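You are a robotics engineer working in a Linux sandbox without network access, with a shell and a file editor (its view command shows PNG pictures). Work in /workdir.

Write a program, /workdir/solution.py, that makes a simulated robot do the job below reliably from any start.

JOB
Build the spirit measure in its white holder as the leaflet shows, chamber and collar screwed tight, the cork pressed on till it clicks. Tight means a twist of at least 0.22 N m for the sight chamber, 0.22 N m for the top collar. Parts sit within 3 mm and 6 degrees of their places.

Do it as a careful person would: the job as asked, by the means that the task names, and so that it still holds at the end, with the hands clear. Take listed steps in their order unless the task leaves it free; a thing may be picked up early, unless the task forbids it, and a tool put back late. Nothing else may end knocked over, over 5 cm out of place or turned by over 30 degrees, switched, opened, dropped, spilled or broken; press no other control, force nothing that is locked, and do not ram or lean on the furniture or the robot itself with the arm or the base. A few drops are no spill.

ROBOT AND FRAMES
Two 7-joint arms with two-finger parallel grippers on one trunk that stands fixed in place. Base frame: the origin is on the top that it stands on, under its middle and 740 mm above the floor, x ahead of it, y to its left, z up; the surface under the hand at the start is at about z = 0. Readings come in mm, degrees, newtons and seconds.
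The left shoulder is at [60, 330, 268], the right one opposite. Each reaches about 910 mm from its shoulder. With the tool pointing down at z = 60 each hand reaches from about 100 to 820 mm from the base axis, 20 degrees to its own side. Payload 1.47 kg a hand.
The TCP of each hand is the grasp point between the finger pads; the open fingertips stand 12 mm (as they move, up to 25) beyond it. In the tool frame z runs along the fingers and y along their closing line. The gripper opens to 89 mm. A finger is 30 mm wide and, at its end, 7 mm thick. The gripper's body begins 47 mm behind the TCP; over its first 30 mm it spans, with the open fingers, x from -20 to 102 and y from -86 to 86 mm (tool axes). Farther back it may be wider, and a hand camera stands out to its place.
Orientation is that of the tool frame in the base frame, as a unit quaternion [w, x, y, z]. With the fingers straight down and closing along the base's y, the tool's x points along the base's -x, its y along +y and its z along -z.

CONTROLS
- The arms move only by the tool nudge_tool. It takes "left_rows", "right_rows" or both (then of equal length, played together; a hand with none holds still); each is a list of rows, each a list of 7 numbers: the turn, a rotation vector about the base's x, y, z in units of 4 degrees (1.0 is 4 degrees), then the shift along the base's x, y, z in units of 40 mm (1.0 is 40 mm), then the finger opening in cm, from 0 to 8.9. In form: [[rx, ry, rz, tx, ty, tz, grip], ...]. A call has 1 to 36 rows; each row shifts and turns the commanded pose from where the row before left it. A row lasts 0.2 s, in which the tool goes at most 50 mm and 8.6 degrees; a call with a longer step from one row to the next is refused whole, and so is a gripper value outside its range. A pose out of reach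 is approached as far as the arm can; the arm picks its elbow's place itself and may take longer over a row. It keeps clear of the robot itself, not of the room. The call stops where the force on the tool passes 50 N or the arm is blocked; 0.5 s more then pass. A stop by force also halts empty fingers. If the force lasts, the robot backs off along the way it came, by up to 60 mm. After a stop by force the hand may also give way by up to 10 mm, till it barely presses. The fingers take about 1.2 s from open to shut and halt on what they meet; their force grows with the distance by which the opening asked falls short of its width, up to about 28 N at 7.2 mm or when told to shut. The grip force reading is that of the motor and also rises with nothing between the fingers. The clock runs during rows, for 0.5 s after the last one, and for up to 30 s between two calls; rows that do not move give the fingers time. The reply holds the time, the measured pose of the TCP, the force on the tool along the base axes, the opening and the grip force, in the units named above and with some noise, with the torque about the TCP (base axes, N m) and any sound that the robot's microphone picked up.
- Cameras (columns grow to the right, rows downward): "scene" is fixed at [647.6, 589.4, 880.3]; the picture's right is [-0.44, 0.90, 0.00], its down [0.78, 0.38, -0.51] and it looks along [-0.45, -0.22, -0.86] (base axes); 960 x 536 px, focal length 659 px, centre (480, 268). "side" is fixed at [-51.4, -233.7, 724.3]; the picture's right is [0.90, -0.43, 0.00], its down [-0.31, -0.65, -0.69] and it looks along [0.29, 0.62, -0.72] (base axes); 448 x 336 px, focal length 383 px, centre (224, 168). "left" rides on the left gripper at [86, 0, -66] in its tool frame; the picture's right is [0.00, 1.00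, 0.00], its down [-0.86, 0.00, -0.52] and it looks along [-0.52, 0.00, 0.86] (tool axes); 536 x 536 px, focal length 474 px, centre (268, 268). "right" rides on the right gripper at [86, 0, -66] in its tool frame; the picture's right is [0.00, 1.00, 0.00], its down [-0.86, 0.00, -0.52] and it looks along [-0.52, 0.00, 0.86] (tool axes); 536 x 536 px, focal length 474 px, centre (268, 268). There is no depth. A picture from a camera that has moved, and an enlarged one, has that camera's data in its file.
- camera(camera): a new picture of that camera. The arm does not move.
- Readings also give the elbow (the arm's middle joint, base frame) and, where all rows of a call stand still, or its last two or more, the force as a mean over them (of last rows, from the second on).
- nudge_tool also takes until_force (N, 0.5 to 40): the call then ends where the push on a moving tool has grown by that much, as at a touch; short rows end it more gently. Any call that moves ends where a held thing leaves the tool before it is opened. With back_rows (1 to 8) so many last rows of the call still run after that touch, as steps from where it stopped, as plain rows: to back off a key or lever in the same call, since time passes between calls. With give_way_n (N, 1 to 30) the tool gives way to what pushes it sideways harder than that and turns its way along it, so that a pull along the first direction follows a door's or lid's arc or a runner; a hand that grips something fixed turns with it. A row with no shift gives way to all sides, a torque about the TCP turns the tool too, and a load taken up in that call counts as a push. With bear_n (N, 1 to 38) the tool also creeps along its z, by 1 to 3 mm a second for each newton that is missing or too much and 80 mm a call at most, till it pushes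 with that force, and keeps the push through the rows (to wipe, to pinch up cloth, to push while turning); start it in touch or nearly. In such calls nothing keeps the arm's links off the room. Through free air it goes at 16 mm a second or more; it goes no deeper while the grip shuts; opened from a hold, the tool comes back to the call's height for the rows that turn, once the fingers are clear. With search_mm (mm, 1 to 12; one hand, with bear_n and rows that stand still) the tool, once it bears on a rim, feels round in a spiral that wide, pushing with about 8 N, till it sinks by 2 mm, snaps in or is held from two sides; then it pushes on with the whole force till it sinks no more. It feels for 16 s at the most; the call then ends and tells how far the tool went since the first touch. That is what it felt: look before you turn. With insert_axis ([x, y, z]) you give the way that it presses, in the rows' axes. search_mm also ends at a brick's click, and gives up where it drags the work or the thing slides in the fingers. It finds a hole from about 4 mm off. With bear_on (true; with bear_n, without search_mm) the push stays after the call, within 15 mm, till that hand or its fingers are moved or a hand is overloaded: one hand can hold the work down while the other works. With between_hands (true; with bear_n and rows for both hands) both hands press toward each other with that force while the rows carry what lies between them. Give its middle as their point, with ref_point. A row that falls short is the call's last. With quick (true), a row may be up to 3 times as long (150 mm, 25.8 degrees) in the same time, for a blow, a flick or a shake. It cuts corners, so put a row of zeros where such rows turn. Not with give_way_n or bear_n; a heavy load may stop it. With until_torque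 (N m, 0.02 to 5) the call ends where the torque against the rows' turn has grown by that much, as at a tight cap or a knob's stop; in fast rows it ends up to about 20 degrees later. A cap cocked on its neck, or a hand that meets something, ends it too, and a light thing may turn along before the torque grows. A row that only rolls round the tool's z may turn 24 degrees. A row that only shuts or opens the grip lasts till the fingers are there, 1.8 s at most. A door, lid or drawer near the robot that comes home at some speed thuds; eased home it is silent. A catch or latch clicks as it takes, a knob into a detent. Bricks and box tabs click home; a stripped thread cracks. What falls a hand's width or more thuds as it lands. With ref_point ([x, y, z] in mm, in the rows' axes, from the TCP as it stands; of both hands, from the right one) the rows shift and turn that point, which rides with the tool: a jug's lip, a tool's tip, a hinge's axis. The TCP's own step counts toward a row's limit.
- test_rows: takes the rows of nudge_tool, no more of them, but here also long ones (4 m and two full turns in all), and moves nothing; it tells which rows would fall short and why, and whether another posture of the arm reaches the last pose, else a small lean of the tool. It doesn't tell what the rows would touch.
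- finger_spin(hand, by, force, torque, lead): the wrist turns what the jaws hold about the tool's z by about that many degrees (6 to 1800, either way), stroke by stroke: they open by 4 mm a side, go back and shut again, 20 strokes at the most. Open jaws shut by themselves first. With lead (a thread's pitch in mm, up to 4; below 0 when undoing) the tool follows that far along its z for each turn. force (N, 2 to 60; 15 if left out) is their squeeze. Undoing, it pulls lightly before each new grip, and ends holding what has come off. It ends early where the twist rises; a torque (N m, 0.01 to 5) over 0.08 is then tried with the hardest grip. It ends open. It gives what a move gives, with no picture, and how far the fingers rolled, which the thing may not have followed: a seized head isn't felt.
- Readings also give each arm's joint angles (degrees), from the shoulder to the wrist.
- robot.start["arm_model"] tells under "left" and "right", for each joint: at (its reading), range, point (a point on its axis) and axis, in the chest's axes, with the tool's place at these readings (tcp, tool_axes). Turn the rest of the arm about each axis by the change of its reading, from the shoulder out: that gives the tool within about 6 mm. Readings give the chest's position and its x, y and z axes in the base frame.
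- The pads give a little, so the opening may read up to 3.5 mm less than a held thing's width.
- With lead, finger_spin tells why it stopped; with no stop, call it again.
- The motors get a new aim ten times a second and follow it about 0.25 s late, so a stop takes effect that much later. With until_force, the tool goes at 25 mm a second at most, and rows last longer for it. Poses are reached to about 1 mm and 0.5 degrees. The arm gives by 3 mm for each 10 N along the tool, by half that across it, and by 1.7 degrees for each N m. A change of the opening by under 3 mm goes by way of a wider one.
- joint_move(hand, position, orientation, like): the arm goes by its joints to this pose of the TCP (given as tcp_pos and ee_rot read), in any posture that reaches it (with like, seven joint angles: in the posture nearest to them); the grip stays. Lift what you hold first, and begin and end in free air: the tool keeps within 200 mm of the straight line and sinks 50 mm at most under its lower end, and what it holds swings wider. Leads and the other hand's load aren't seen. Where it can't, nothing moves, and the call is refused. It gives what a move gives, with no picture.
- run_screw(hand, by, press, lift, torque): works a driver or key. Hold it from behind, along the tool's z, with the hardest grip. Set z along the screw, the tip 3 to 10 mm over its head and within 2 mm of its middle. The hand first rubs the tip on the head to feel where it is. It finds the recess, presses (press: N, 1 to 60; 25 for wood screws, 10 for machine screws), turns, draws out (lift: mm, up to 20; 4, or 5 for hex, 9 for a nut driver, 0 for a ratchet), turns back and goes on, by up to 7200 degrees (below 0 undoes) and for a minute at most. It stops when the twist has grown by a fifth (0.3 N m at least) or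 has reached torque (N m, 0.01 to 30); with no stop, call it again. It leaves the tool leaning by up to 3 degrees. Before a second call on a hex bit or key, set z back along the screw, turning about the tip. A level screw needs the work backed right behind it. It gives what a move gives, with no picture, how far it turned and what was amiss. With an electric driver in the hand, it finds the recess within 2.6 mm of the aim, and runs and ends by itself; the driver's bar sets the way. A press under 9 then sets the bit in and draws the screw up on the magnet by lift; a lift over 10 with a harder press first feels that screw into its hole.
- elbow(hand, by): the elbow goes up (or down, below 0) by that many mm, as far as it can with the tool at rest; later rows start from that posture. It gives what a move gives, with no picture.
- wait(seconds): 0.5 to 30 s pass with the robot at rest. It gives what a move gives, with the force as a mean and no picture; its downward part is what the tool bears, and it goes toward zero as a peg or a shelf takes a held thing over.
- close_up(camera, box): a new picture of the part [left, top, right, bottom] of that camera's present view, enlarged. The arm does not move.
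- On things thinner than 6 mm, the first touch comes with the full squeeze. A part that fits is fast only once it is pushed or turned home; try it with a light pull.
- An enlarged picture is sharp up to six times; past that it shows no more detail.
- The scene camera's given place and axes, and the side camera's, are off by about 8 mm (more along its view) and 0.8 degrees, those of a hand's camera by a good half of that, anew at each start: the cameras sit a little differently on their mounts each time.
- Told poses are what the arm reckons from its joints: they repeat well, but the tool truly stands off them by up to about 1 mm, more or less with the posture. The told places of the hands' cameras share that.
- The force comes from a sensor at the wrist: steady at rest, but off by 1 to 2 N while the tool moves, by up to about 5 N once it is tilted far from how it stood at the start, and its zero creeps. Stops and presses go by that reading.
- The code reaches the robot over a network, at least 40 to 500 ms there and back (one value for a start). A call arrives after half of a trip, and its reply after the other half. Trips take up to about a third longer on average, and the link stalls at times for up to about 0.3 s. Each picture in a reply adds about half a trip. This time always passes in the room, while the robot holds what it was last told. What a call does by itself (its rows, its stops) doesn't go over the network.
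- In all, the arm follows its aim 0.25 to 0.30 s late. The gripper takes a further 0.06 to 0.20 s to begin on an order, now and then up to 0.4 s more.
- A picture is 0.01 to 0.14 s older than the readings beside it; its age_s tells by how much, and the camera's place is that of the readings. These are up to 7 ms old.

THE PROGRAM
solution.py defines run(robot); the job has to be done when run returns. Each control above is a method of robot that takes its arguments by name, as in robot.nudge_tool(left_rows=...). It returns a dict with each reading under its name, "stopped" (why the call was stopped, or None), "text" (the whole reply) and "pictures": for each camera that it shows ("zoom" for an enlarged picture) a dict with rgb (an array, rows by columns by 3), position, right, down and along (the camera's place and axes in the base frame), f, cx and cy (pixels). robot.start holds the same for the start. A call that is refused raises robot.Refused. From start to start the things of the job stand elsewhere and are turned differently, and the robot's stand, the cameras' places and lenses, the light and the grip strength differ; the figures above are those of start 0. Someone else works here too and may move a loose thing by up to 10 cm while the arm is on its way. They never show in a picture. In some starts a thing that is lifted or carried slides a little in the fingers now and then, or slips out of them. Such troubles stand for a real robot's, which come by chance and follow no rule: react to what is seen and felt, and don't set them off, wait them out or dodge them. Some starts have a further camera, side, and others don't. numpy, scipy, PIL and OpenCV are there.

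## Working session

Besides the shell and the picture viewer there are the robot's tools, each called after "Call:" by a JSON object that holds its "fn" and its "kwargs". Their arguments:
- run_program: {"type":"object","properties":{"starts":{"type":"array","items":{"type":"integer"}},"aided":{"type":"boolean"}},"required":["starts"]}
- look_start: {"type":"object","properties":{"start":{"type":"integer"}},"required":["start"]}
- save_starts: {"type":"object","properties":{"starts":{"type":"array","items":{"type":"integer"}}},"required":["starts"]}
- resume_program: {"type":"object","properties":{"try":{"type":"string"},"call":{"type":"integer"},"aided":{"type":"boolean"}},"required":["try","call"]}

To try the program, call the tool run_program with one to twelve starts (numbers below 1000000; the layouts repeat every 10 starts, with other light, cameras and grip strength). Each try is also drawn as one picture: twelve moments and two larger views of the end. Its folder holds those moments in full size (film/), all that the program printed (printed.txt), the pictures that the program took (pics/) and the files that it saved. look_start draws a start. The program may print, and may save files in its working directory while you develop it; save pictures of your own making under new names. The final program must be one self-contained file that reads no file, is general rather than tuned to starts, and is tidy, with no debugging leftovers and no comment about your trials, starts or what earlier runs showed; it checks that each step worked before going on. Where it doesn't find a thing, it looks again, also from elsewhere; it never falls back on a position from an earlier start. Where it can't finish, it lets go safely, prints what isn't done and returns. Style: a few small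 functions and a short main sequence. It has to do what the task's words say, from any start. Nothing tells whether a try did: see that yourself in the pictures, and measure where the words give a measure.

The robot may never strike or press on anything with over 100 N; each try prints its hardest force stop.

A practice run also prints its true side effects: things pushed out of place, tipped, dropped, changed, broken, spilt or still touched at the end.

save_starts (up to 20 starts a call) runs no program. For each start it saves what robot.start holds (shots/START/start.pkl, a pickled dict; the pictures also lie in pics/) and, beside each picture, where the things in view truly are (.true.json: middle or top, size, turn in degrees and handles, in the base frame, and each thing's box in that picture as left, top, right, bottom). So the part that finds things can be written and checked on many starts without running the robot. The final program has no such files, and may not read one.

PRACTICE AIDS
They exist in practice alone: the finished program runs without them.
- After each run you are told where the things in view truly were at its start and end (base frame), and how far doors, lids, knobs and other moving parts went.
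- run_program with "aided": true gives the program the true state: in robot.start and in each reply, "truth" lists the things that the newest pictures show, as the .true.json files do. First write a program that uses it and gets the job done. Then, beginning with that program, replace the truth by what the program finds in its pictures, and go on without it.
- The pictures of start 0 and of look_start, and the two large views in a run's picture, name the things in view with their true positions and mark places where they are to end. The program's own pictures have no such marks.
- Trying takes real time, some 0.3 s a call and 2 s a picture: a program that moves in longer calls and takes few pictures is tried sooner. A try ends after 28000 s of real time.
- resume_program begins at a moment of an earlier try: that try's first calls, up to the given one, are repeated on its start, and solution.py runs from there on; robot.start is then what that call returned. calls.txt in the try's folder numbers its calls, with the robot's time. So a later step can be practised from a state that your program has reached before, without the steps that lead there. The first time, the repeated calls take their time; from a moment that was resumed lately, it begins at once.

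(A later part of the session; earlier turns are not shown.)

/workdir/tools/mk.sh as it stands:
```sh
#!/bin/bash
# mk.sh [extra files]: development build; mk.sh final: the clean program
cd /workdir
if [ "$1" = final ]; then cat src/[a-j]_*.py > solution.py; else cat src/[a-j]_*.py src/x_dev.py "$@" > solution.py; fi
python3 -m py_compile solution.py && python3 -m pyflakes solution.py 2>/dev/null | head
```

Call:
{"fn": "resume_program", "kwargs": {"try": "057_start213", "call": 185, "aided": true}}

```text
start 213: the program ran to its end; ended at 919 s after 234 calls; force stops 0; side effects: none; picture: runs/059_start213/film.png
truly, at the start (base frame, mm): valve body middle [371.0, 240.0, 30.0], turned -103.0 degrees; valve spring middle [232.0, 281.0, 13.0], turned 61.0 degrees; plunger middle [366.0, 477.0, 25.0], turned 156.0 degrees; chamber seal middle [222.0, 433.0, 21.0], turned 1.0 degrees; chamber seal middle [224.0, 353.0, 21.0], turned 1.0 degrees; size ring middle [159.0, 109.0, 6.0], turned -174.0 degrees; sight chamber middle [176.0, -11.0, 34.0], turned -133.0 degrees; top collar middle [37.0, 179.0, 27.0], turned -21.0 degrees; bottle cork middle [223.0, 229.0, 13.0], turned -46.0 degrees; measure leaflet middle [578.0, 154.0, 133.0], turned -96.0 degrees; divider middle [380.0, 545.0, 34.0], turned 180.0 degrees; divider rest middle [380.0, 545.0, 10.0], turned 180.0 degrees; drying board middle [263.0, 393.0, 16.0], turned -89.0 degrees; straw cup middle [513.0, 550.0, 35.0], turned 0.0 degrees; shaker mat middle [255.0, -165.0, 3.0], turned -90.0 degrees
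truly, at the end (base frame, mm): valve body middle [312.0, 199.0, 36.0], turned -90.0 degrees; valve spring middle [306.0, 199.0, 65.0], turned 62.0 degrees; plunger middle [366.0, 477.0, 25.0], turned 156.0 degrees; chamber seal middle [222.0, 428.0, 21.0], turned -1.0 degrees; chamber seal middle [220.0, 349.0, 21.0], turned -1.0 degrees; size ring middle [159.0, 109.0, 6.0], turned -174.0 degrees; sight chamber middle [176.0, -11.0, 34.0], turned -133.0 degrees; top collar middle [37.0, 179.0, 27.0], turned -21.0 degrees; bottle cork middle [223.0, 229.0, 13.0], turned -46.0 degrees; drying board middle [261.0, 388.0, 16.0], turned -91.0 degrees; measure leaflet middle [578.0, 154.0, 133.0], turned -96.0 degrees; grip block middle [335.0, -580.0, 61.0], turned -90.0 degrees; divider middle [380.0, 545.0, 34.0], turned 180.0 degrees; divider rest middle [380.0, 545.0, 10.0], turned 180.0 degrees; neck seal middle [335.0, -502.0, 9.0], turned 0.0 degrees; small shaker middle [250.0, -353.0, 68.0], turned -90.0 degrees
Setback: something is in the way of the fingers at the spring
Setback: something is in the way of the fingers at the spring
Setback: something is in the way of the fingers at the spring
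```

```bash
cd /workdir; grep -E "^[A-Z]|TROUBLE|#.*(push|force|touch)" runs/059_start213/log.txt | cut -c1-220 | head -70
```

```text
ADD spring call 0 t=0 real=200
TAKE spring call 0 t=0 real=200
PICK spring call 3 t=433 real=202
    #4 438s nudge 5 p=[331.2 355.4  61. ] lean=31 yaw=-96 gap=29.7 g=0.2 F=[-0.5  0.1  1.8]  stopped in row 15 (left hand): the force on the tool changed by as much as was asked; the   
    #7 441s nudge 4 p=[331.  355.5  60.5] lean=31 yaw=-96 gap=30.0 g=0.2 F=[-0.3  0.3  5.4]  stopped in row 2 (left hand): the force on the tool changed by as much as was asked; the c  
  TROUBLE in pick: something is in the way of the fingers at the spring
  TROUBLE in take: something is in the way of the fingers at the spring
  TROUBLE in add: something is in the way of the fingers at the spring
LET_GO  call 7 t=441 real=208
LOCATE holder call 8 t=442 real=209
REVIEW spring call 38 t=488 real=237
ADD spring call 48 t=536 real=298
TAKE spring call 48 t=536 real=298
PICK spring call 51 t=545 real=302
    #52 549s nudge 5 p=[332.2 366.1  56.3] lean=31 yaw=-96 gap=30.0 g=0.4 F=[-0.6  0.5  2.1]  stopped in row 15 (left hand): the force on the tool changed by as much as was asked; the   
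    #55 552s nudge 4 p=[331.9 367.1  54.6] lean=32 yaw=-96 gap=30.0 g=0.4 F=[-1.4  0.7  4.5]  stopped in row 2 (left hand): the force on the tool changed by as much as was asked; the c  
  TROUBLE in pick: something is in the way of the fingers at the spring
  TROUBLE in take: something is in the way of the fingers at the spring
  TROUBLE in add: something is in the way of the fingers at the spring
LET_GO  call 55 t=552 real=310
LOCATE holder call 56 t=554 real=312
REVIEW spring call 85 t=598 real=348
ADD spring call 95 t=649 real=410
TAKE spring call 95 t=649 real=410
PICK spring call 100 t=664 real=417
    #101 669s nudge 5 p=[329.  345.1  55.1] lean=46 yaw=84 gap=29.7 g=0.1 F=[-0.5  0.3  1. ]  stopped in row 14 (left hand): the force on the tool changed by as much as was asked; the   
    #104 672s nudge 4 p=[329.8 345.   53. ] lean=46 yaw=84 gap=29.7 g=0.1 F=[ 0.1 -1.2  2.7]  stopped in row 2 (left hand): the force on the tool changed by as much as was asked; the c  
  TROUBLE in pick: something is in the way of the fingers at the spring
  TROUBLE in take: something is in the way of the fingers at the spring
  TROUBLE in add: something is in the way of the fingers at the spring
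LET_GO  call 104 t=672 real=423
LOCATE holder call 105 t=673 real=424
REVIEW spring call 134 t=717 real=466
ADD spring call 144 t=768 real=537
TAKE spring call 144 t=768 real=537
PICK spring call 148 t=778 real=541
    #152 786s nudge 4 p=[331.7 337.5  38.8] lean=45 yaw=174 gap=41.7 g=0.4 F=[-0.2  1.2  0.5]  stopped in row 5 (left hand): the force on the tool changed by as much as was asked; the c  
SET_DOWN  call 156 t=791 real=554
    #164 805s nudge 3 p=[420.3 390.1  30.1] lean=45 yaw=60 gap=26.1 g=13.9 F=[ 0.1 -0.4  0.1]  stopped in row 6 (left hand): the force on the tool changed by as much as was asked; the c  
TAKE spring call 166 t=809 real=574
PICK spring call 171 t=815 real=577
SET_DOWN  call 179 t=828 real=585
    #186 839s nudge 3 p=[423.4 401.3  27.1] lean=1 yaw=120 gap=15.6 g=16.3 F=[-0.3  0.1  0.7]  stopped in row 5 (left hand): the force on the tool changed by as much as was asked; the c  
TAKE spring call 188 t=842 real=594
PICK spring call 193 t=851 real=599
SET_DOWN  call 201 t=865 real=608
    #210 881s nudge 3 p=[428.5 376.   28.8] lean=45 yaw=105 gap=15.6 g=16.1 F=[ 0.2 -0.2  0. ]  stopped in row 5 (left hand): the force on the tool changed by as much as was asked; the c  
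TAKE spring call 212 t=884 real=623
PICK spring call 215 t=889 real=626
PUT_ON spring call 223 t=902 real=635
    #231 915s nudge 4 p=[305.2 199.2  94. ] lean=0 yaw=-180 gap=15.6 g=16.2 F=[ 0.2 -0.1  0.5]  stopped in row 14 (left hand): the force on the tool changed by as much as was asked; the   
END t=918 real=651 calls=234
```

```bash
cd /workdir; cp -r src old/src_v9; tools/mk.sh; cat tools/sum.sh
```

```text
#!/bin/bash
# sum.sh run_dir: key events
for d in "$@"; do echo "== $d"; 
grep -aE "SLID|TROUBLE|REFUSED|^PRESS|^LET_GO|^LOCATE|^SET_DOWN|^END|Traceback|Error|MOUNT| OFF " $d/log.txt | cut -c1-170
grep -aE "FIT" $d/log.txt | awk '{for(i=1;i<=NF;i++) if($i ~ /^m=/){m=substr($i,3); if(m+0<0.47) print}}' | cut -c1-170
grep -aE "^    #" $d/log.txt | grep -aE "thud|crack|blocked|left the tool|passed|50 N" | cut -c1-200
cat $d/printed.txt | cut -c1-200
done
```

Call:
{"fn": "run_program", "kwargs": {"starts": [220,221,224,227,228,229], "aided": true}}

```text
start 220: the program ran to its end; ended at 852 s after 379 calls; force stops 0; side effects: none; picture: runs/060_start220/film.png
truly, at the start (base frame, mm): valve body middle [121.0, 202.0, 30.0], turned -70.0 degrees; valve spring middle [196.0, 595.0, 13.0], turned -118.0 degrees; plunger middle [147.0, 558.0, 25.0], turned 119.0 degrees; chamber seal middle [318.0, 580.0, 21.0], turned -3.0 degrees; chamber seal middle [314.0, 500.0, 21.0], turned -3.0 degrees; size ring middle [389.0, 370.0, 6.0], turned -146.0 degrees; sight chamber middle [221.0, 296.0, 34.0], turned -58.0 degrees; top collar middle [97.0, 79.0, 27.0], turned 56.0 degrees; bottle cork middle [216.0, 356.0, 13.0], turned -73.0 degrees; linen organiser middle [152.0, 860.0, 18.0], turned -180.0 degrees; shaker mat middle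 [255.0, -15.0, 3.0], turned -90.0 degrees; measure leaflet middle [611.0, 313.0, 133.0], turned -89.0 degrees; small shaker middle [250.0, -203.0, 68.0], turned -90.0 degrees; shaker leaflet middle [559.0, -230.0, 133.0], turned -90.0 degrees; divider middle [380.0, 695.0, 34.0], turned 180.0 degrees
truly, at the end (base frame, mm): valve body middle [312.0, 350.0, 36.0], turned -89.0 degrees; plunger middle [306.0, 349.0, 83.0], turned 31.0 degrees; chamber seal middle [306.0, 349.0, 49.0], turned -47.0 degrees; chamber seal middle [305.0, 350.0, 105.0], turned -48.0 degrees; size ring middle [306.0, 349.0, 134.0], turned 169.0 degrees; sight chamber middle [305.0, 350.0, 86.0], turned -36.0 degrees; top collar middle [305.0, 350.0, 135.0], turned 77.0 degrees; bottle cork middle [305.0, 350.0, 153.0], turned -163.0 degrees; drying board middle [356.0, 537.0, 16.0], turned -93.0 degrees; measure leaflet middle [611.0, 313.0, 133.0], turned -89.0 degrees; grip block middle [335.0, -430.0, 61.0], turned -90.0 degrees; mixing ball middle [335.0, -508.0, 26.0], turned 0.0 degrees; shaker tray middle [285.0, -430.0, 7.0], turned -90.0 degrees; neck seal middle [335.0, -352.0, 9.0], turned 0.0 degrees; divider middle [380.0, 695.0, 34.0], turned 180.0 degrees; divider rest middle [380.0, 695.0, 10.0], turned 180.0 degrees
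Setback: the spring is not in the fingers
t=852 real=950 calls=379

start 221: the program ran to its end; ended at 806 s after 369 calls; force stops 0; side effects: none; picture: runs/060_start221/film.png
truly, at the start (base frame, mm): valve body middle [99.0, 578.0, 30.0], turned -36.0 degrees; valve spring middle [357.0, 609.0, 13.0], turned -84.0 degrees; plunger middle [362.0, 548.0, 25.0], turned 141.0 degrees; chamber seal middle [214.0, 677.0, 21.0], turned 0.0 degrees; chamber seal middle [214.0, 597.0, 21.0], turned 0.0 degrees; size ring middle [192.0, 466.0, 6.0], turned 9.0 degrees; sight chamber middle [308.0, 305.0, 34.0], turned -45.0 degrees; top collar middle [228.0, 280.0, 27.0], turned 27.0 degrees; bottle cork middle [336.0, 214.0, 13.0], turned -36.0 degrees; shaker leaflet middle [559.0, -130.0, 133.0], turned -90.0 degrees; shaker mat middle [255.0, 85.0, 3.0], turned -90.0 degrees; small shaker middle [250.0, -103.0, 68.0], turned -90.0 degrees; drying board middle [254.0, 637.0, 16.0], turned -90.0 degrees; linen organiser middle [152.0, 960.0, 18.0], turned -180.0 degrees; measure leaflet middle [522.0, 441.0, 133.0], turned -94.0 degrees; neck seal middle [335.0, -252.0, 9.0], turned 0.0 degrees
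truly, at the end (base frame, mm): valve body middle [311.0, 450.0, 36.0], turned -89.0 degrees; plunger middle [304.0, 450.0, 83.0], turned 129.0 degrees; chamber seal middle [305.0, 450.0, 105.0], turned -73.0 degrees; chamber seal middle [305.0, 449.0, 49.0], turned -29.0 degrees; size ring middle [305.0, 449.0, 134.0], turned -6.0 degrees; sight chamber middle [305.0, 449.0, 86.0], turned -22.0 degrees; top collar middle [305.0, 449.0, 135.0], turned 36.0 degrees; bottle cork middle [305.0, 449.0, 153.0], turned -25.0 degrees; measure leaflet middle [522.0, 441.0, 133.0], turned -94.0 degrees; drying board middle [254.0, 637.0, 16.0], turned -90.0 degrees; grip block middle [335.0, -330.0, 61.0], turned -90.0 degrees; mixing ball middle [335.0, -408.0, 26.0], turned 0.0 degrees; divider middle [380.0, 795.0, 34.0], turned 180.0 degrees; shaker tray middle [285.0, -330.0, 7.0], turned -90.0 degrees; divider rest middle [380.0, 795.0, 10.0], turned 180.0 degrees
Setback: the arm was stopped: stopped (left hand): the held thing left the tool; the commanded pose is now the measured one
t=806 real=878 calls=369

start 224: the program ran to its end; ended at 468 s after 183 calls; force stops 0; side effects: none; picture: runs/060_start224/film.png
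truly, at the start (base frame, mm): valve body middle [94.0, 223.0, 30.0], turned 82.0 degrees; valve spring middle [225.0, 561.0, 13.0], turned -162.0 degrees; plunger middle [364.0, 549.0, 25.0], turned -43.0 degrees; chamber seal middle [306.0, 497.0, 21.0], turned 8.0 degrees; chamber seal middle [318.0, 418.0, 21.0], turned 8.0 degrees; size ring middle [425.0, 280.0, 6.0], turned 66.0 degrees; sight chamber middle [368.0, 191.0, 34.0], turned 141.0 degrees; top collar middle [249.0, 122.0, 27.0], turned 150.0 degrees; bottle cork middle [208.0, 301.0, 13.0], turned -6.0 degrees; linen organiser middle [152.0, 810.0, 18.0], turned -180.0 degrees; measure leaflet middle [593.0, 321.0, 133.0], turned -91.0 degrees; shaker mat middle [255.0, -65.0, 3.0], turned -90.0 degrees; divider middle [380.0, 645.0, 34.0], turned 180.0 degrees; shaker leaflet middle [559.0, -280.0, 133.0], turned -90.0 degrees; divider rest middle [380.0, 645.0, 10.0], turned 180.0 degrees
truly, at the end (base frame, mm): valve body middle [2.0, 188.0, 30.0], turned 83.0 degrees; valve spring middle [225.0, 561.0, 13.0], turned -162.0 degrees; plunger middle [364.0, 549.0, 25.0], turned -43.0 degrees; chamber seal middle [306.0, 497.0, 21.0], turned 8.0 degrees; chamber seal middle [318.0, 418.0, 21.0], turned 8.0 degrees; size ring middle [425.0, 280.0, 6.0], turned 66.0 degrees; sight chamber middle [368.0, 191.0, 34.0], turned 141.0 degrees; top collar middle [249.0, 122.0, 27.0], turned 150.0 degrees; bottle cork middle [208.0, 301.0, 13.0], turned -6.0 degrees; grip block middle [335.0, -480.0, 61.0], turned -90.0 degrees; mixing ball middle [335.0, -558.0, 26.0], turned 0.0 degrees; shaker tray middle [285.0, -480.0, 7.0], turned -90.0 degrees; neck seal middle [335.0, -402.0, 9.0], turned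 0.0 degrees; small shaker middle [250.0, -253.0, 68.0], turned -90.0 degrees
Setback: the valve body is no longer where it was
Setback: the arm cannot get there
Setback: the table cannot be looked over
Setback: the table cannot be looked over
Setback: the table cannot be looked over
Setback: the table cannot be looked over
Setback: the table cannot be looked over
Setback: the table cannot be looked over
Setback: the table cannot be looked over
Setback: the table cannot be looked over
Setback: the table cannot be looked over
Setback: the table cannot be looked over
Setback: the table cannot be looked over
Setback: the table cannot be looked over
Setback: the table cannot be looked over
Setback: the table cannot be looked over
Setback: the table cannot be looked over
Setback: the table cannot be looked over
Setback: the table cannot be looked over
Setback: the table cannot be looked over
Not done: valve body, spring, plunger, lower seal, sight chamber, upper seal, top collar, size ring, cork
t=468 real=644 calls=183

start 227: the program ran to its end; ended at 918 s after 410 calls; force stops 0; side effects: none; picture: runs/060_start227/film.png
truly, at the start (base frame, mm): valve body middle [233.0, 292.0, 30.0], turned 52.0 degrees; valve spring middle [240.0, 416.0, 7.0], turned -90.0 degrees; plunger middle [141.0, 580.0, 25.0], turned -48.0 degrees; chamber seal middle [256.0, 618.0, 21.0], turned -4.0 degrees; chamber seal middle [251.0, 538.0, 21.0], turned -4.0 degrees; size ring middle [381.0, 249.0, 6.0], turned -134.0 degrees; sight chamber middle [430.0, 426.0, 34.0], turned -102.0 degrees; top collar middle [415.0, 336.0, 27.0], turned 47.0 degrees; bottle cork middle [180.0, 213.0, 13.0], turned 12.0 degrees; shaker leaflet middle [559.0,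 -180.0, 133.0], turned -90.0 degrees; linen organiser middle [152.0, 910.0, 18.0], turned -180.0 degrees; drying board middle [293.0, 576.0, 16.0], turned -94.0 degrees; small shaker middle [250.0, -153.0, 68.0], turned -90.0 degrees; shaker mat middle [255.0, 35.0, 3.0], turned -90.0 degrees; divider middle [380.0, 745.0, 34.0], turned 180.0 degrees; divider rest middle [380.0, 745.0, 10.0], turned 180.0 degrees
truly, at the end (base frame, mm): valve body middle [311.0, 399.0, 36.0], turned -90.0 degrees; valve spring middle [305.0, 400.0, 65.0], turned 170.0 degrees; plunger middle [305.0, 400.0, 83.0], turned -138.0 degrees; chamber seal middle [305.0, 400.0, 49.0], turned -49.0 degrees; chamber seal middle [305.0, 399.0, 105.0], turned -96.0 degrees; size ring middle [305.0, 400.0, 134.0], turned -104.0 degrees; sight chamber middle [305.0, 399.0, 86.0], turned -83.0 degrees; top collar middle [305.0, 399.0, 135.0], turned 64.0 degrees; bottle cork middle [305.0, 399.0, 153.0], turned 41.0 degrees; drying board middle [293.0, 576.0, 16.0], turned -94.0 degrees; measure leaflet middle [599.0, 396.0, 133.0], turned -89.0 degrees; grip block middle [335.0, -380.0, 61.0], turned -90.0 degrees; mixing ball middle [335.0, -458.0, 26.0], turned 0.0 degrees; shaker tray middle [285.0, -380.0, 7.0], turned -90.0 degrees; divider middle [380.0, 745.0, 34.0], turned 180.0 degrees; divider rest middle [380.0, 745.0, 10.0], turned 180.0 degrees
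Setback: the valve body is no longer where it was
t=918 real=998 calls=410

start 228: the program ran to its end; ended at 673 s after 359 calls; force stops 0; side effects: none; picture: runs/060_start228/film.png
truly, at the start (base frame, mm): valve body middle [115.0, 614.0, 30.0], turned 0.0 degrees; valve spring middle [96.0, 419.0, 13.0], turned 78.0 degrees; plunger middle [141.0, 491.0, 25.0], turned -172.0 degrees; chamber seal middle [225.0, 653.0, 21.0], turned 8.0 degrees; chamber seal middle [236.0, 574.0, 21.0], turned 8.0 degrees; size ring middle [437.0, 436.0, 6.0], turned 60.0 degrees; sight chamber middle [248.0, 317.0, 34.0], turned -178.0 degrees; top collar middle [181.0, 345.0, 27.0], turned 107.0 degrees; bottle cork middle [395.0, 325.0, 13.0], turned -6.0 degrees; shaker leaflet middle [559.0, -130.0, 133.0], turned -90.0 degrees; shaker mat middle [255.0, 85.0, 3.0], turned -90.0 degrees; small shaker middle [250.0, -103.0, 68.0], turned -90.0 degrees; measure leaflet middle [592.0, 353.0, 133.0], turned -89.0 degrees; linen organiser middle [152.0, 960.0, 18.0], turned -180.0 degrees; drying board middle [270.0, 619.0, 16.0], turned -82.0 degrees; divider middle [380.0, 795.0, 34.0], turned 180.0 degrees
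truly, at the end (base frame, mm): valve body middle [312.0, 451.0, 36.0], turned -90.0 degrees; valve spring middle [306.0, 450.0, 65.0], turned 64.0 degrees; plunger middle [307.0, 450.0, 83.0], turned 159.0 degrees; chamber seal middle [306.0, 450.0, 105.0], turned 22.0 degrees; chamber seal middle [305.0, 451.0, 49.0], turned -20.0 degrees; size ring middle [306.0, 450.0, 134.0], turned 75.0 degrees; sight chamber middle [306.0, 451.0, 86.0], turned -157.0 degrees; top collar middle [306.0, 451.0, 135.0], turned 111.0 degrees; bottle cork middle [306.0, 451.0, 153.0], turned 24.0 degrees; drying board middle [270.0, 619.0, 16.0], turned -82.0 degrees; measure leaflet middle [592.0, 353.0, 133.0], turned -89.0 degrees; grip block middle [335.0, -330.0, 61.0], turned -90.0 degrees; mixing ball middle [335.0, -408.0, 26.0], turned 0.0 degrees; divider middle [380.0, 795.0, 34.0], turned 180.0 degrees; shaker tray middle [285.0, -330.0, 7.0], turned -90.0 degrees; divider rest middle [380.0, 795.0, 10.0], turned 180.0 degrees
t=674 real=794 calls=359

start 229: the program ran to its end; ended at 865 s after 422 calls; force stops 0; side effects: none; picture: runs/060_start229/film.png
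truly, at the start (base frame, mm): valve body middle [158.0, 483.0, 30.0], turned 83.0 degrees; valve spring middle [340.0, 266.0, 13.0], turned -83.0 degrees; plunger middle [374.0, 675.0, 25.0], turned 167.0 degrees; chamber seal middle [262.0, 585.0, 21.0], turned 13.0 degrees; chamber seal middle [281.0, 507.0, 21.0], turned 13.0 degrees; size ring middle [322.0, 204.0, 6.0], turned 96.0 degrees; sight chamber middle [434.0, 415.0, 34.0], turned 73.0 degrees; top collar middle [233.0, 225.0, 27.0], turned 135.0 degrees; bottle cork middle [428.0, 323.0, 13.0], turned 81.0 degrees; linen organiser middle [152.0, 910.0, 18.0], turned -180.0 degrees; shaker mat middle [255.0, 35.0, 3.0], turned -90.0 degrees; small shaker middle [250.0, -153.0, 68.0], turned -90.0 degrees; shaker leaflet middle [559.0, -180.0, 133.0], turned -90.0 degrees; measure leaflet middle [589.0, 321.0, 133.0], turned -94.0 degrees; divider middle [380.0, 745.0, 34.0], turned 180.0 degrees; drying board middle [310.0, 555.0, 16.0], turned -77.0 degrees
truly, at the end (base frame, mm): valve body middle [311.0, 400.0, 36.0], turned -89.0 degrees; plunger middle [304.0, 399.0, 83.0], turned 141.0 degrees; chamber seal middle [305.0, 399.0, 105.0], turned 59.0 degrees; chamber seal middle [305.0, 400.0, 49.0], turned 60.0 degrees; size ring middle [305.0, 400.0, 134.0], turned 140.0 degrees; sight chamber middle [305.0, 400.0, 86.0], turned 109.0 degrees; top collar middle [305.0, 400.0, 135.0], turned 167.0 degrees; bottle cork middle [305.0, 400.0, 153.0], turned 126.0 degrees; drying board middle [310.0, 555.0, 16.0], turned -77.0 degrees; measure leaflet middle [589.0, 321.0, 133.0], turned -94.0 degrees; grip block middle [335.0, -380.0, 61.0], turned -90.0 degrees; mixing ball middle [335.0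, -458.0, 26.0], turned 0.0 degrees; shaker tray middle [285.0, -380.0, 7.0], turned -90.0 degrees; divider middle [380.0, 745.0, 34.0], turned 180.0 degrees; divider rest middle [380.0, 745.0, 10.0], turned 180.0 degrees; neck seal middle [335.0, -302.0, 9.0], turned 0.0 degrees
Setback: something is in the way of the fingers at the lower seal
Setback: something is in the way of the fingers at the lower seal
t=865 real=952 calls=422
```

```bash
cd /workdir; grep -nE "^[A-Z]|TROUBLE|REFUSED|test_rows" runs/060_start224/log.txt | cut -c1-200 | head -50; ls runs/060_start224 | grep -E "state|chart|survey"
```

```text
4:LOCATE holder call 3 t=5 real=2
76:ADD valve body call 86 t=194 real=331
77:TAKE valve body call 86 t=194 real=331
82:PICK valve body call 91 t=213 real=341
85:  TROUBLE in pick: the valve body is no longer where it was
86:  TROUBLE in take: the valve body is no longer where it was
87:  TROUBLE in add: the valve body is no longer where it was
88:LET_GO  call 93 t=217 real=344
90:LOCATE holder call 94 t=218 real=344
114:REVIEW valve body call 128 t=263 real=377
141:ADD valve body call 148 t=331 real=492
142:TAKE valve body call 148 t=331 real=492
145:PICK valve body call 151 t=353 real=503
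154:PUT_ON valve body call 159 t=364 real=514
155:  TROUBLE in put_on: the arm cannot get there
156:  TROUBLE in add: the arm cannot get there
157:LET_GO  call 159 t=364 real=514
159:SET_DOWN  call 160 t=367 real=517
160:  TROUBLE in set_down: the arm cannot get there
165:LOCATE holder call 164 t=388 real=544
167:  TROUBLE in locate: the table cannot be looked over
168:LET_GO  call 165 t=389 real=548
170:LOCATE holder call 166 t=394 real=551
171:  TROUBLE in locate: the table cannot be looked over
172:LET_GO  call 166 t=394 real=554
174:LOCATE holder call 167 t=399 real=556
175:  TROUBLE in locate: the table cannot be looked over
176:LET_GO  call 167 t=399 real=560
178:LOCATE holder call 168 t=404 real=562
179:  TROUBLE in locate: the table cannot be looked over
180:LET_GO  call 168 t=404 real=566
182:LOCATE holder call 169 t=409 real=568
183:  TROUBLE in locate: the table cannot be looked over
184:LET_GO  call 169 t=409 real=571
186:LOCATE holder call 170 t=413 real=572
187:  TROUBLE in locate: the table cannot be looked over
188:LET_GO  call 170 t=413 real=575
190:LOCATE holder call 171 t=416 real=577
191:  TROUBLE in locate: the table cannot be looked over
192:LET_GO  call 171 t=416 real=580
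194:LOCATE holder call 172 t=421 real=582
195:  TROUBLE in locate: the table cannot be looked over
196:LET_GO  call 172 t=421 real=585
198:LOCATE holder call 173 t=425 real=587
199:  TROUBLE in locate: the table cannot be looked over
200:LET_GO  call 173 t=425 real=590
202:LOCATE holder call 174 t=429 real=592
203:  TROUBLE in locate: the table cannot be looked over
204:LET_GO  call 174 t=429 real=596
206:LOCATE holder call 175 t=433 real=597
chart_148.png
chart_86.png
state_148.pkl
state_164.pkl
state_166.pkl
state_167.pkl
state_168.pkl
state_169.pkl
state_170.pkl
state_171.pkl
state_172.pkl
state_173.pkl
state_174.pkl
state_175.pkl
state_176.pkl
state_177.pkl
state_178.pkl
state_179.pkl
state_180.pkl
state_181.pkl
state_182.pkl
state_3.pkl
state_86.pkl
state_94.pkl
survey_128.pkl
survey_33.pkl
```

```bash
cd /workdir; cat src/c_arm.py src/h_look.py
```

```text
# ---------------------------------------------------------------- the arm

def tool(yaw, pitch=0):
    """Tool axes, fingers down; the camera looks towards yaw, and a positive pitch lowers its side."""
    return turn(2, yaw) @ turn(1, 180 - np.asarray(pitch, float))


def tip(gap):
    """How far the fingertips stand beyond the TCP at this opening."""
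    return np.sqrt(55 ** 2 - (gap / 2 - 9) ** 2) - 30


def retreat(R):
    """The way out of a grasp: up, and back along a leaning tool."""
    return unit(UP - R[:, 2])


def gripper(gap):
    """Spheres (x, y, z, radius) in the tool frame that cover the gripper at this opening."""
    y, z = gap / 2, tip(gap)
    half = [(x, y + 3.5, z - d, 3.5) for x in (-11.5, -4, 4, 11.5) for d in (3.5, 11, 20, 34)]
    half += [(0, y + 6, z - 15, 7.5), (0, y + 6, z - 28, 7.5), (0, y + 11, z - 46, 13),
             (0, 42 + .39 * gap, -46 - .25 * gap, 13), (0, 24, -75, 30), (0, 15, -110, 37),
             (-42, 6, -90, 17), (-42, 6, -112, 17)]
    middle = [(87, 0, -80, 20), (55, 0, -105, 12), (0, 0, -150, 45), (0, 0, -200, 45), (0, 0, -247, 48)]
    return np.vstack([half, np.multiply(half, [1, -1, 1, 1]), middle])


class Arm:
    """Kinematics of one arm, from the model that the robot gives."""

    def __init__(self, start, side):
        model = start['arm_model'][side]
        self.range = np.array(model['range'])
        R, t, points, axes = np.eye(3), np.array(start['chest position'], float), [], []
        for p, a, at in zip(np.array(model['point']), unit(np.array(model['axis'])), model['at']):
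            points.append(R @ p + t)
            axes.append(R @ a)
            R, t = R @ spin(-a * at), t + R @ (p - spin(-a * at) @ p)
        self.shoulder, self.upper, self.fore = points[1], points[3] - points[1], points[5] - points[3]
        self.hand, self.axes = R @ model['tcp'] + t - points[5], np.round(R @ np.array(model['tool_axes']).T)
        self.sign = np.round(np.sum(axes, axis=1))

    def frames(self, q):
        """Shoulder axis, elbow, wrist, TCP and tool axes for joint angles q."""
        Rs = [np.eye(3)]
        for i in range(7):
            Rs.append(Rs[-1] @ turn(2 - i % 2, q[..., i] * self.sign[i]))
        elbow = self.shoulder + Rs[3] @ self.upper
        wrist = elbow + Rs[4] @ self.fore
        return Rs[1][..., 1], elbow, wrist, wrist + Rs[6] @ self.hand, Rs[7] @ self.axes

    def postures(self, p, R):
        """Joint angles for a tool pose with the elbow up and the wrist unflipped, in steps of the last joint."""
        def slant(v):
            return np.degrees(np.arctan2(v[..., 0], v[..., 2]))
        q7, found = np.arange(-171., 172, 2), []
        R6 = R @ self.axes.T @ turn(2, -q7)
        d = p - R6 @ self.hand - self.shoulder
        a, b, span, d = norm(self.upper), norm(self.fore), norm(d, axis=1), unit(d)
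        with np.errstate(invalid='ignore', divide='ignore'):
            q4 = np.degrees(np.arccos((span ** 2 - a * a - b * b) / (2 * a * b))) + slant(self.upper) - slant(self.fore)
            bend = q4 - slant(self.upper + turn(1, q4) @ self.fore)
            along = np.sum(d * R6[..., 1], 1, keepdims=True)
            across = unit(R6[..., 1] - along * d)
            c = -along / np.tan(np.radians(bend))[:, None] / np.sqrt(1 - along ** 2)
            for side, k in product((1, -1), (1, -1)):
                e = c * across + side * np.sqrt(1 - c * c) * np.cross(d, across)
                R4 = np.stack([e, np.cross(d, e), d], -1) @ turn(1, bend)
                S, W = R4 @ turn(1, -q4), R4.transpose(0, 2, 1) @ R6
                q123 = np.degrees([np.arctan2(k * S[:, 1, 2], k * S[:, 0, 2]), k * np.arccos(S[:, 2, 2]),
                                   np.arctan2(k * S[:, 2, 1], -k * S[:, 2, 0])])
                q56 = np.degrees([np.arctan2(-W[:, 0, 1], W[:, 1, 1]), np.arctan2(-W[:, 2, 0], W[:, 2, 2])])
                found.append(np.vstack([q123, q4, q56, q7]).T * self.sign)
            q = np.vstack(found)
            q = q[np.all((q > self.range[:, 0]) & (q < self.range[:, 1]), 1)]
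        return q[np.all(np.abs(q[:, [1, 2, 4]]) < [72, 60, 85], 1)]

    def own_gap(self, q):
        """Room to spare between the hand and the arm's own column and shoulder."""
        side, _, wrist, p, R = self.frames(q)
        spots = [[0, 0, 0], [0, 55, -60], [0, -55, -60], [86, 0, -66], [0, 0, -110], [0, 0, -170], [0, 0, -247]]
        P = np.concatenate([p[:, None] + spots @ R.transpose(0, 2, 1), wrist[:, None]], 1) - self.shoulder
        column = norm(P * [1, 1, 0] + np.maximum(P, 0) * UP, axis=2)
        bulge = norm(P + 80 * side[:, None], axis=2) + 10
        return (np.minimum(column, bulge) - [84, 80, 80, 90, 120, 120, 125, 140]).min(1)

    def strain(self, q):
        """How awkward postures are: near a joint's end or the arm's own body, or with the elbow low or far aside."""
        room = np.minimum(q - self.range[:, 0], self.range[:, 1] - q)
        return (4 * short(room, np.array([25, 25, 25, 15, 20, 20, 25])).sum(1) + 4 * short(self.own_gap(q), 30)
                + short(self.frames(q)[1][:, 2] - 420, 100) + (q[:, [2, 4]] ** 2).sum(1) / 70 ** 2)

    def effort(self, p, R):
        """The strain of the easiest posture for a tool pose."""
        return self.strain(self.postures(p, R)).min(initial=30)


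# ---------------------------------------------------------------- the room

# ---------------------------------------------------------------- looking

STATIONS = [(220, 125), (450, 88), (250, 78), (440, 52), (250, 26), (440, 17),
            (440, -18), (250, -26), (440, -53), (330, -72), (200, -105)]  # distance and bearing from the arm's base


def overviews(eye):
    """Wide views from stations on two arcs about the arm's base, each with what was first seen from there.

    After a search that was in vain, the stations are shifted.
    """
    pairs, offset = [], 12 * (eye.misses % 2)
    for radius, bearing in STATIONS:
        spot = eye.hand.arm.shoulder * [1, 1, 0] + turn(2, bearing + offset)[:, 0] * (radius + 3 * offset)
        poses = [eye.facing(spot, tool(yaw, -28), 480) for yaw in range(0, 360, 30)]
        poses = eye.seen.get((bearing, offset), [poses])[0]
        with suppress(NoWay):
            pose, view = poses[eye.hand.go(poses)], eye.wide()
            pairs.append((view, eye.seen.setdefault((bearing, offset), ([pose], view.shades))[1]))
    if len(pairs) < 3:
        raise Trouble('the table cannot be looked over')
    return pairs


def look_round(eye, thing, distances, margin=22):
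    """Close views of a thing, each from another side, and from farther off where there is no room."""
    views, ways = [], grid(range(0, 360, 30), (0, -20, 20), (0, 70, 160))
    costs = np.abs(ways[:, 1]) / 12 + ways[:, 2] / 14
    for distance in distances:
        poses = [eye.facing(thing.middle, tool(yaw, pitch), distance + farther) for yaw, pitch, farther in ways]
        chosen = eye.hand.go(poses, costs + eye.blocked(thing, poses))
        views.append(eye.close(thing.middle, thing.shape.size + margin))
        costs = costs + 40 * short(np.abs((ways[:, 0] - ways[chosen, 0] + 180) % 360 - 180), 100)
    return views


def best_fit(thing, poses, views, others, spread, **options):
    """Fits a thing from each pose and look-alike roll, and leaves it where most edges speak for it; gives the match."""
    for share in (1, .5):
        tried = []
        for (p, R), roll in product(poses, thing.shape.rolls):
            thing.p, thing.R = p, R @ turn(2, roll)
            match = fit([thing], views, np.multiply(spread, share), others, thing.R, **options)
            shown = sum(len(view.outline([thing], others, 1)[0]) for view in views)
            tried.append((max(match - LIKELY, 0) * shown * (thing.floor > -8) + match, match, thing.p, thing.R))
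        _, match, thing.p, thing.R = max(tried, key=lambda entry: entry[0])
        poses = [(thing.p, thing.R)]
    return match


def freedom(part, shift, rise, tilt):
    """A spread for fitting a part along its own axes."""
    return [shift, shift, rise, tilt, tilt, 30 if isinstance(part.shape, Coil) else 4 * (len(part.shape.boxes) > 0)]


def upright(part):
    """The least turn that stands a part upright."""
    return Rot.align_vectors([UP], [part.R[:, 2]])[0].as_matrix()


def rest(part):
    """Takes a part that is nearly upright, or nearly at one of the levels that things rest on, to be so."""
    if lean(part.R) < 3:
        part.R = upright(part) @ part.R
    off = min(np.array([0, PLATE, BOARD, STUB]) - part.floor, key=abs)
    part.p = part.p + UP * off * (abs(off) < 2.5)


def propped(part, poses):
    """Poses like the given ones, but tipped or raised, as of a part that has fallen onto or against something."""
    for (p, R), angle, lift in product(poses, (0, -25, 25), (0, 12)):
        tipped = spin(angle * unit(np.cross(UP, R[:, 2]))) @ R
        if R[2, 2] ** 2 < .99 or not angle:
            yield p + (R - tipped) @ part.shape.middle + lift * UP, tipped


def inspect(eye, part, poses, others, thorough):
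    """Looks at a part from two sides, where it is thought to be in one of these poses; gives the match."""
    part.p, part.R = poses[0]
    views = look_round(eye, part, (300, 300))
    match = best_fit(part, poses, views, others, freedom(part, 3, 3, 5))
    if match < SURE and thorough:
        match = best_fit(part, [(part.p, part.R), *propped(part, poses)], views, others, freedom(part, 4, 4, 9))
    rest(part)
    return match


def find_holder(eye, holder, survey):
    """Finds the holder, and on it how the camera truly sits on the hand."""
    for _, _, poses in survey.search(holder)[:3]:
        holder.p, holder.R = poses[0]
        views = look_round(eye, holder, (210, 260, 210, 260)) + [overview.view for overview in survey.views]
        if best_fit(holder, poses, views, [], [3, 3, 0, 0, 0, 3], loose=[3, 3, 7, .4, .4, .4]) > LIKELY:
            return survey.chart()
        eye.mount[:], holder.p = 0, None
    raise Trouble('the holder was not found')


def find_part(eye, part, survey, trusted):
    """Finds a part where it last was or where the survey suggests; a trusted one that shows unmoved is left at that."""
    places, found = [poses for _, _, poses in survey.search(part)[:6]], [(SURE - .04, None, part.R)]
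    if part.p is not None:
        if trusted and any(norm(p - part.p) < 4 and R[:, 2] @ part.R[:, 2] > .9 for p, R in sum(places[:2], [])):
            return
        places.insert(0, [(part.p, part.R)])
    for rank, poses in enumerate(places):
        with suppress(NoWay):
            found.append((inspect(eye, part, poses, survey.known, rank < 3), part.p, part.R))
        if found[-1][0] > SURE:
            break
    _, part.p, part.R = max(found, key=lambda entry: entry[0])
```

```bash
cd /workdir; sed -n 141,172p runs/060_start224/log.txt | cut -c1-230
```

```text
ADD valve body call 148 t=331 real=492
TAKE valve body call 148 t=331 real=492
    #149 351s nudge  p=[-82.2 272.6 184.3] lean=20 yaw=-30 gap=44.0 g=0.0 F=[ 0.  -0.1  0. ]    
    #150 353s joint  p=[ 14.5 192.2 151. ] lean=30 yaw=45 gap=44.0 g=0.1 F=[-0.4  0.   0. ] q=[112 -36   8 161  -4  84 -16]   
PICK valve body call 151 t=353 real=503
    #152 356s nudge 5 p=[ 26.8 205.4  88.3] lean=30 yaw=45 gap=44.0 g=0.0 F=[-0.3 -0.1 -0.3]    
  FIT pick valve body v34 m=0.67 p=[ 29.6 208.    0. ] d=[-0.2  0.3  0. ] lean=0.0 yaw=172 ERR=[0.2 0.9 0. ] tilt=0
    #154 358s nudge  p=[ 27.1 206.2  84.6] lean=30 yaw=45 gap=44.0 g=0.0 F=[-0.2 -0.2  0. ]    
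    #155 360s nudge 4 p=[ 31.4 209.5  69.5] lean=30 yaw=45 gap=44.0 g=0.1 F=[-0.3 -0.2 -0.1]    
    #156 361s nudge  p=[ 31.3 209.5  69.6] lean=30 yaw=45 gap=28.4 g=20.6 F=[-0.1  0.   0.1]    
    #157 363s nudge  p=[ 31.1 209.2  83.4] lean=30 yaw=45 gap=28.4 g=21.6 F=[ 0.  -0.3 -0.9]    
    #158 364s nudge  p=[ 18.  196.3 150.7] lean=30 yaw=45 gap=28.4 g=20.9 F=[-0.2 -0.3 -0.8]    
  FIT check_grip valve body v35 m=0.63 p=[ 16.7 194.7  81.1] d=[ 0. -0. -0.] lean=0.0 yaw=172 ERR=[0.4 0.6 0.1] tilt=0
PUT_ON valve body call 159 t=364 real=514
  TROUBLE in put_on: the arm cannot get there
  TROUBLE in add: the arm cannot get there
LET_GO  call 159 t=364 real=514
    #160 367s nudge  p=[ 10.8 189.  189.7] lean=30 yaw=45 gap=28.4 g=20.8 F=[-0.1 -0.3 -1.2]    
SET_DOWN  call 160 t=367 real=517
  TROUBLE in set_down: the arm cannot get there
    #161 383s nudge 3 p=[ 10.3 189.3  72.9] lean=30 yaw=45 gap=28.4 g=21.2 F=[-0.2  0.1 -0.7]    
    #162 385s nudge 3 p=[  9.8 188.9  69.6] lean=30 yaw=45 gap=28.4 g=21.3 F=[ 0.  -0.3  0.3]  stopped in row 7 (left hand): the force on the tool changed by as much as was asked; the c  
    #163 386s nudge  p=[  9.8 188.9  69.5] lean=30 yaw=45 gap=44.0 g=0.0 F=[ 0.1 -0.3 -0.3]    
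    #164 388s nudge  p=[ -3.6 175.4 142.2] lean=30 yaw=45 gap=44.0 g=0.0 F=[ 0.1 -0.2  0. ]    
LOCATE holder call 164 t=388 real=544
    #165 389s nudge  p=[ -3.6 175.2 142. ] lean=30 yaw=45 gap=88.8 g=0.0 F=[ 0.  -0.2 -0.2]    
  TROUBLE in locate: the table cannot be looked over
LET_GO  call 165 t=389 real=548
    #166 394s nudge  p=[-10.3 168.1 180.4] lean=30 yaw=45 gap=88.8 g=0.1 F=[-0.2 -0.4 -0.3]    
LOCATE holder call 166 t=394 real=551
  TROUBLE in locate: the table cannot be looked over
LET_GO  call 166 t=394 real=554
```

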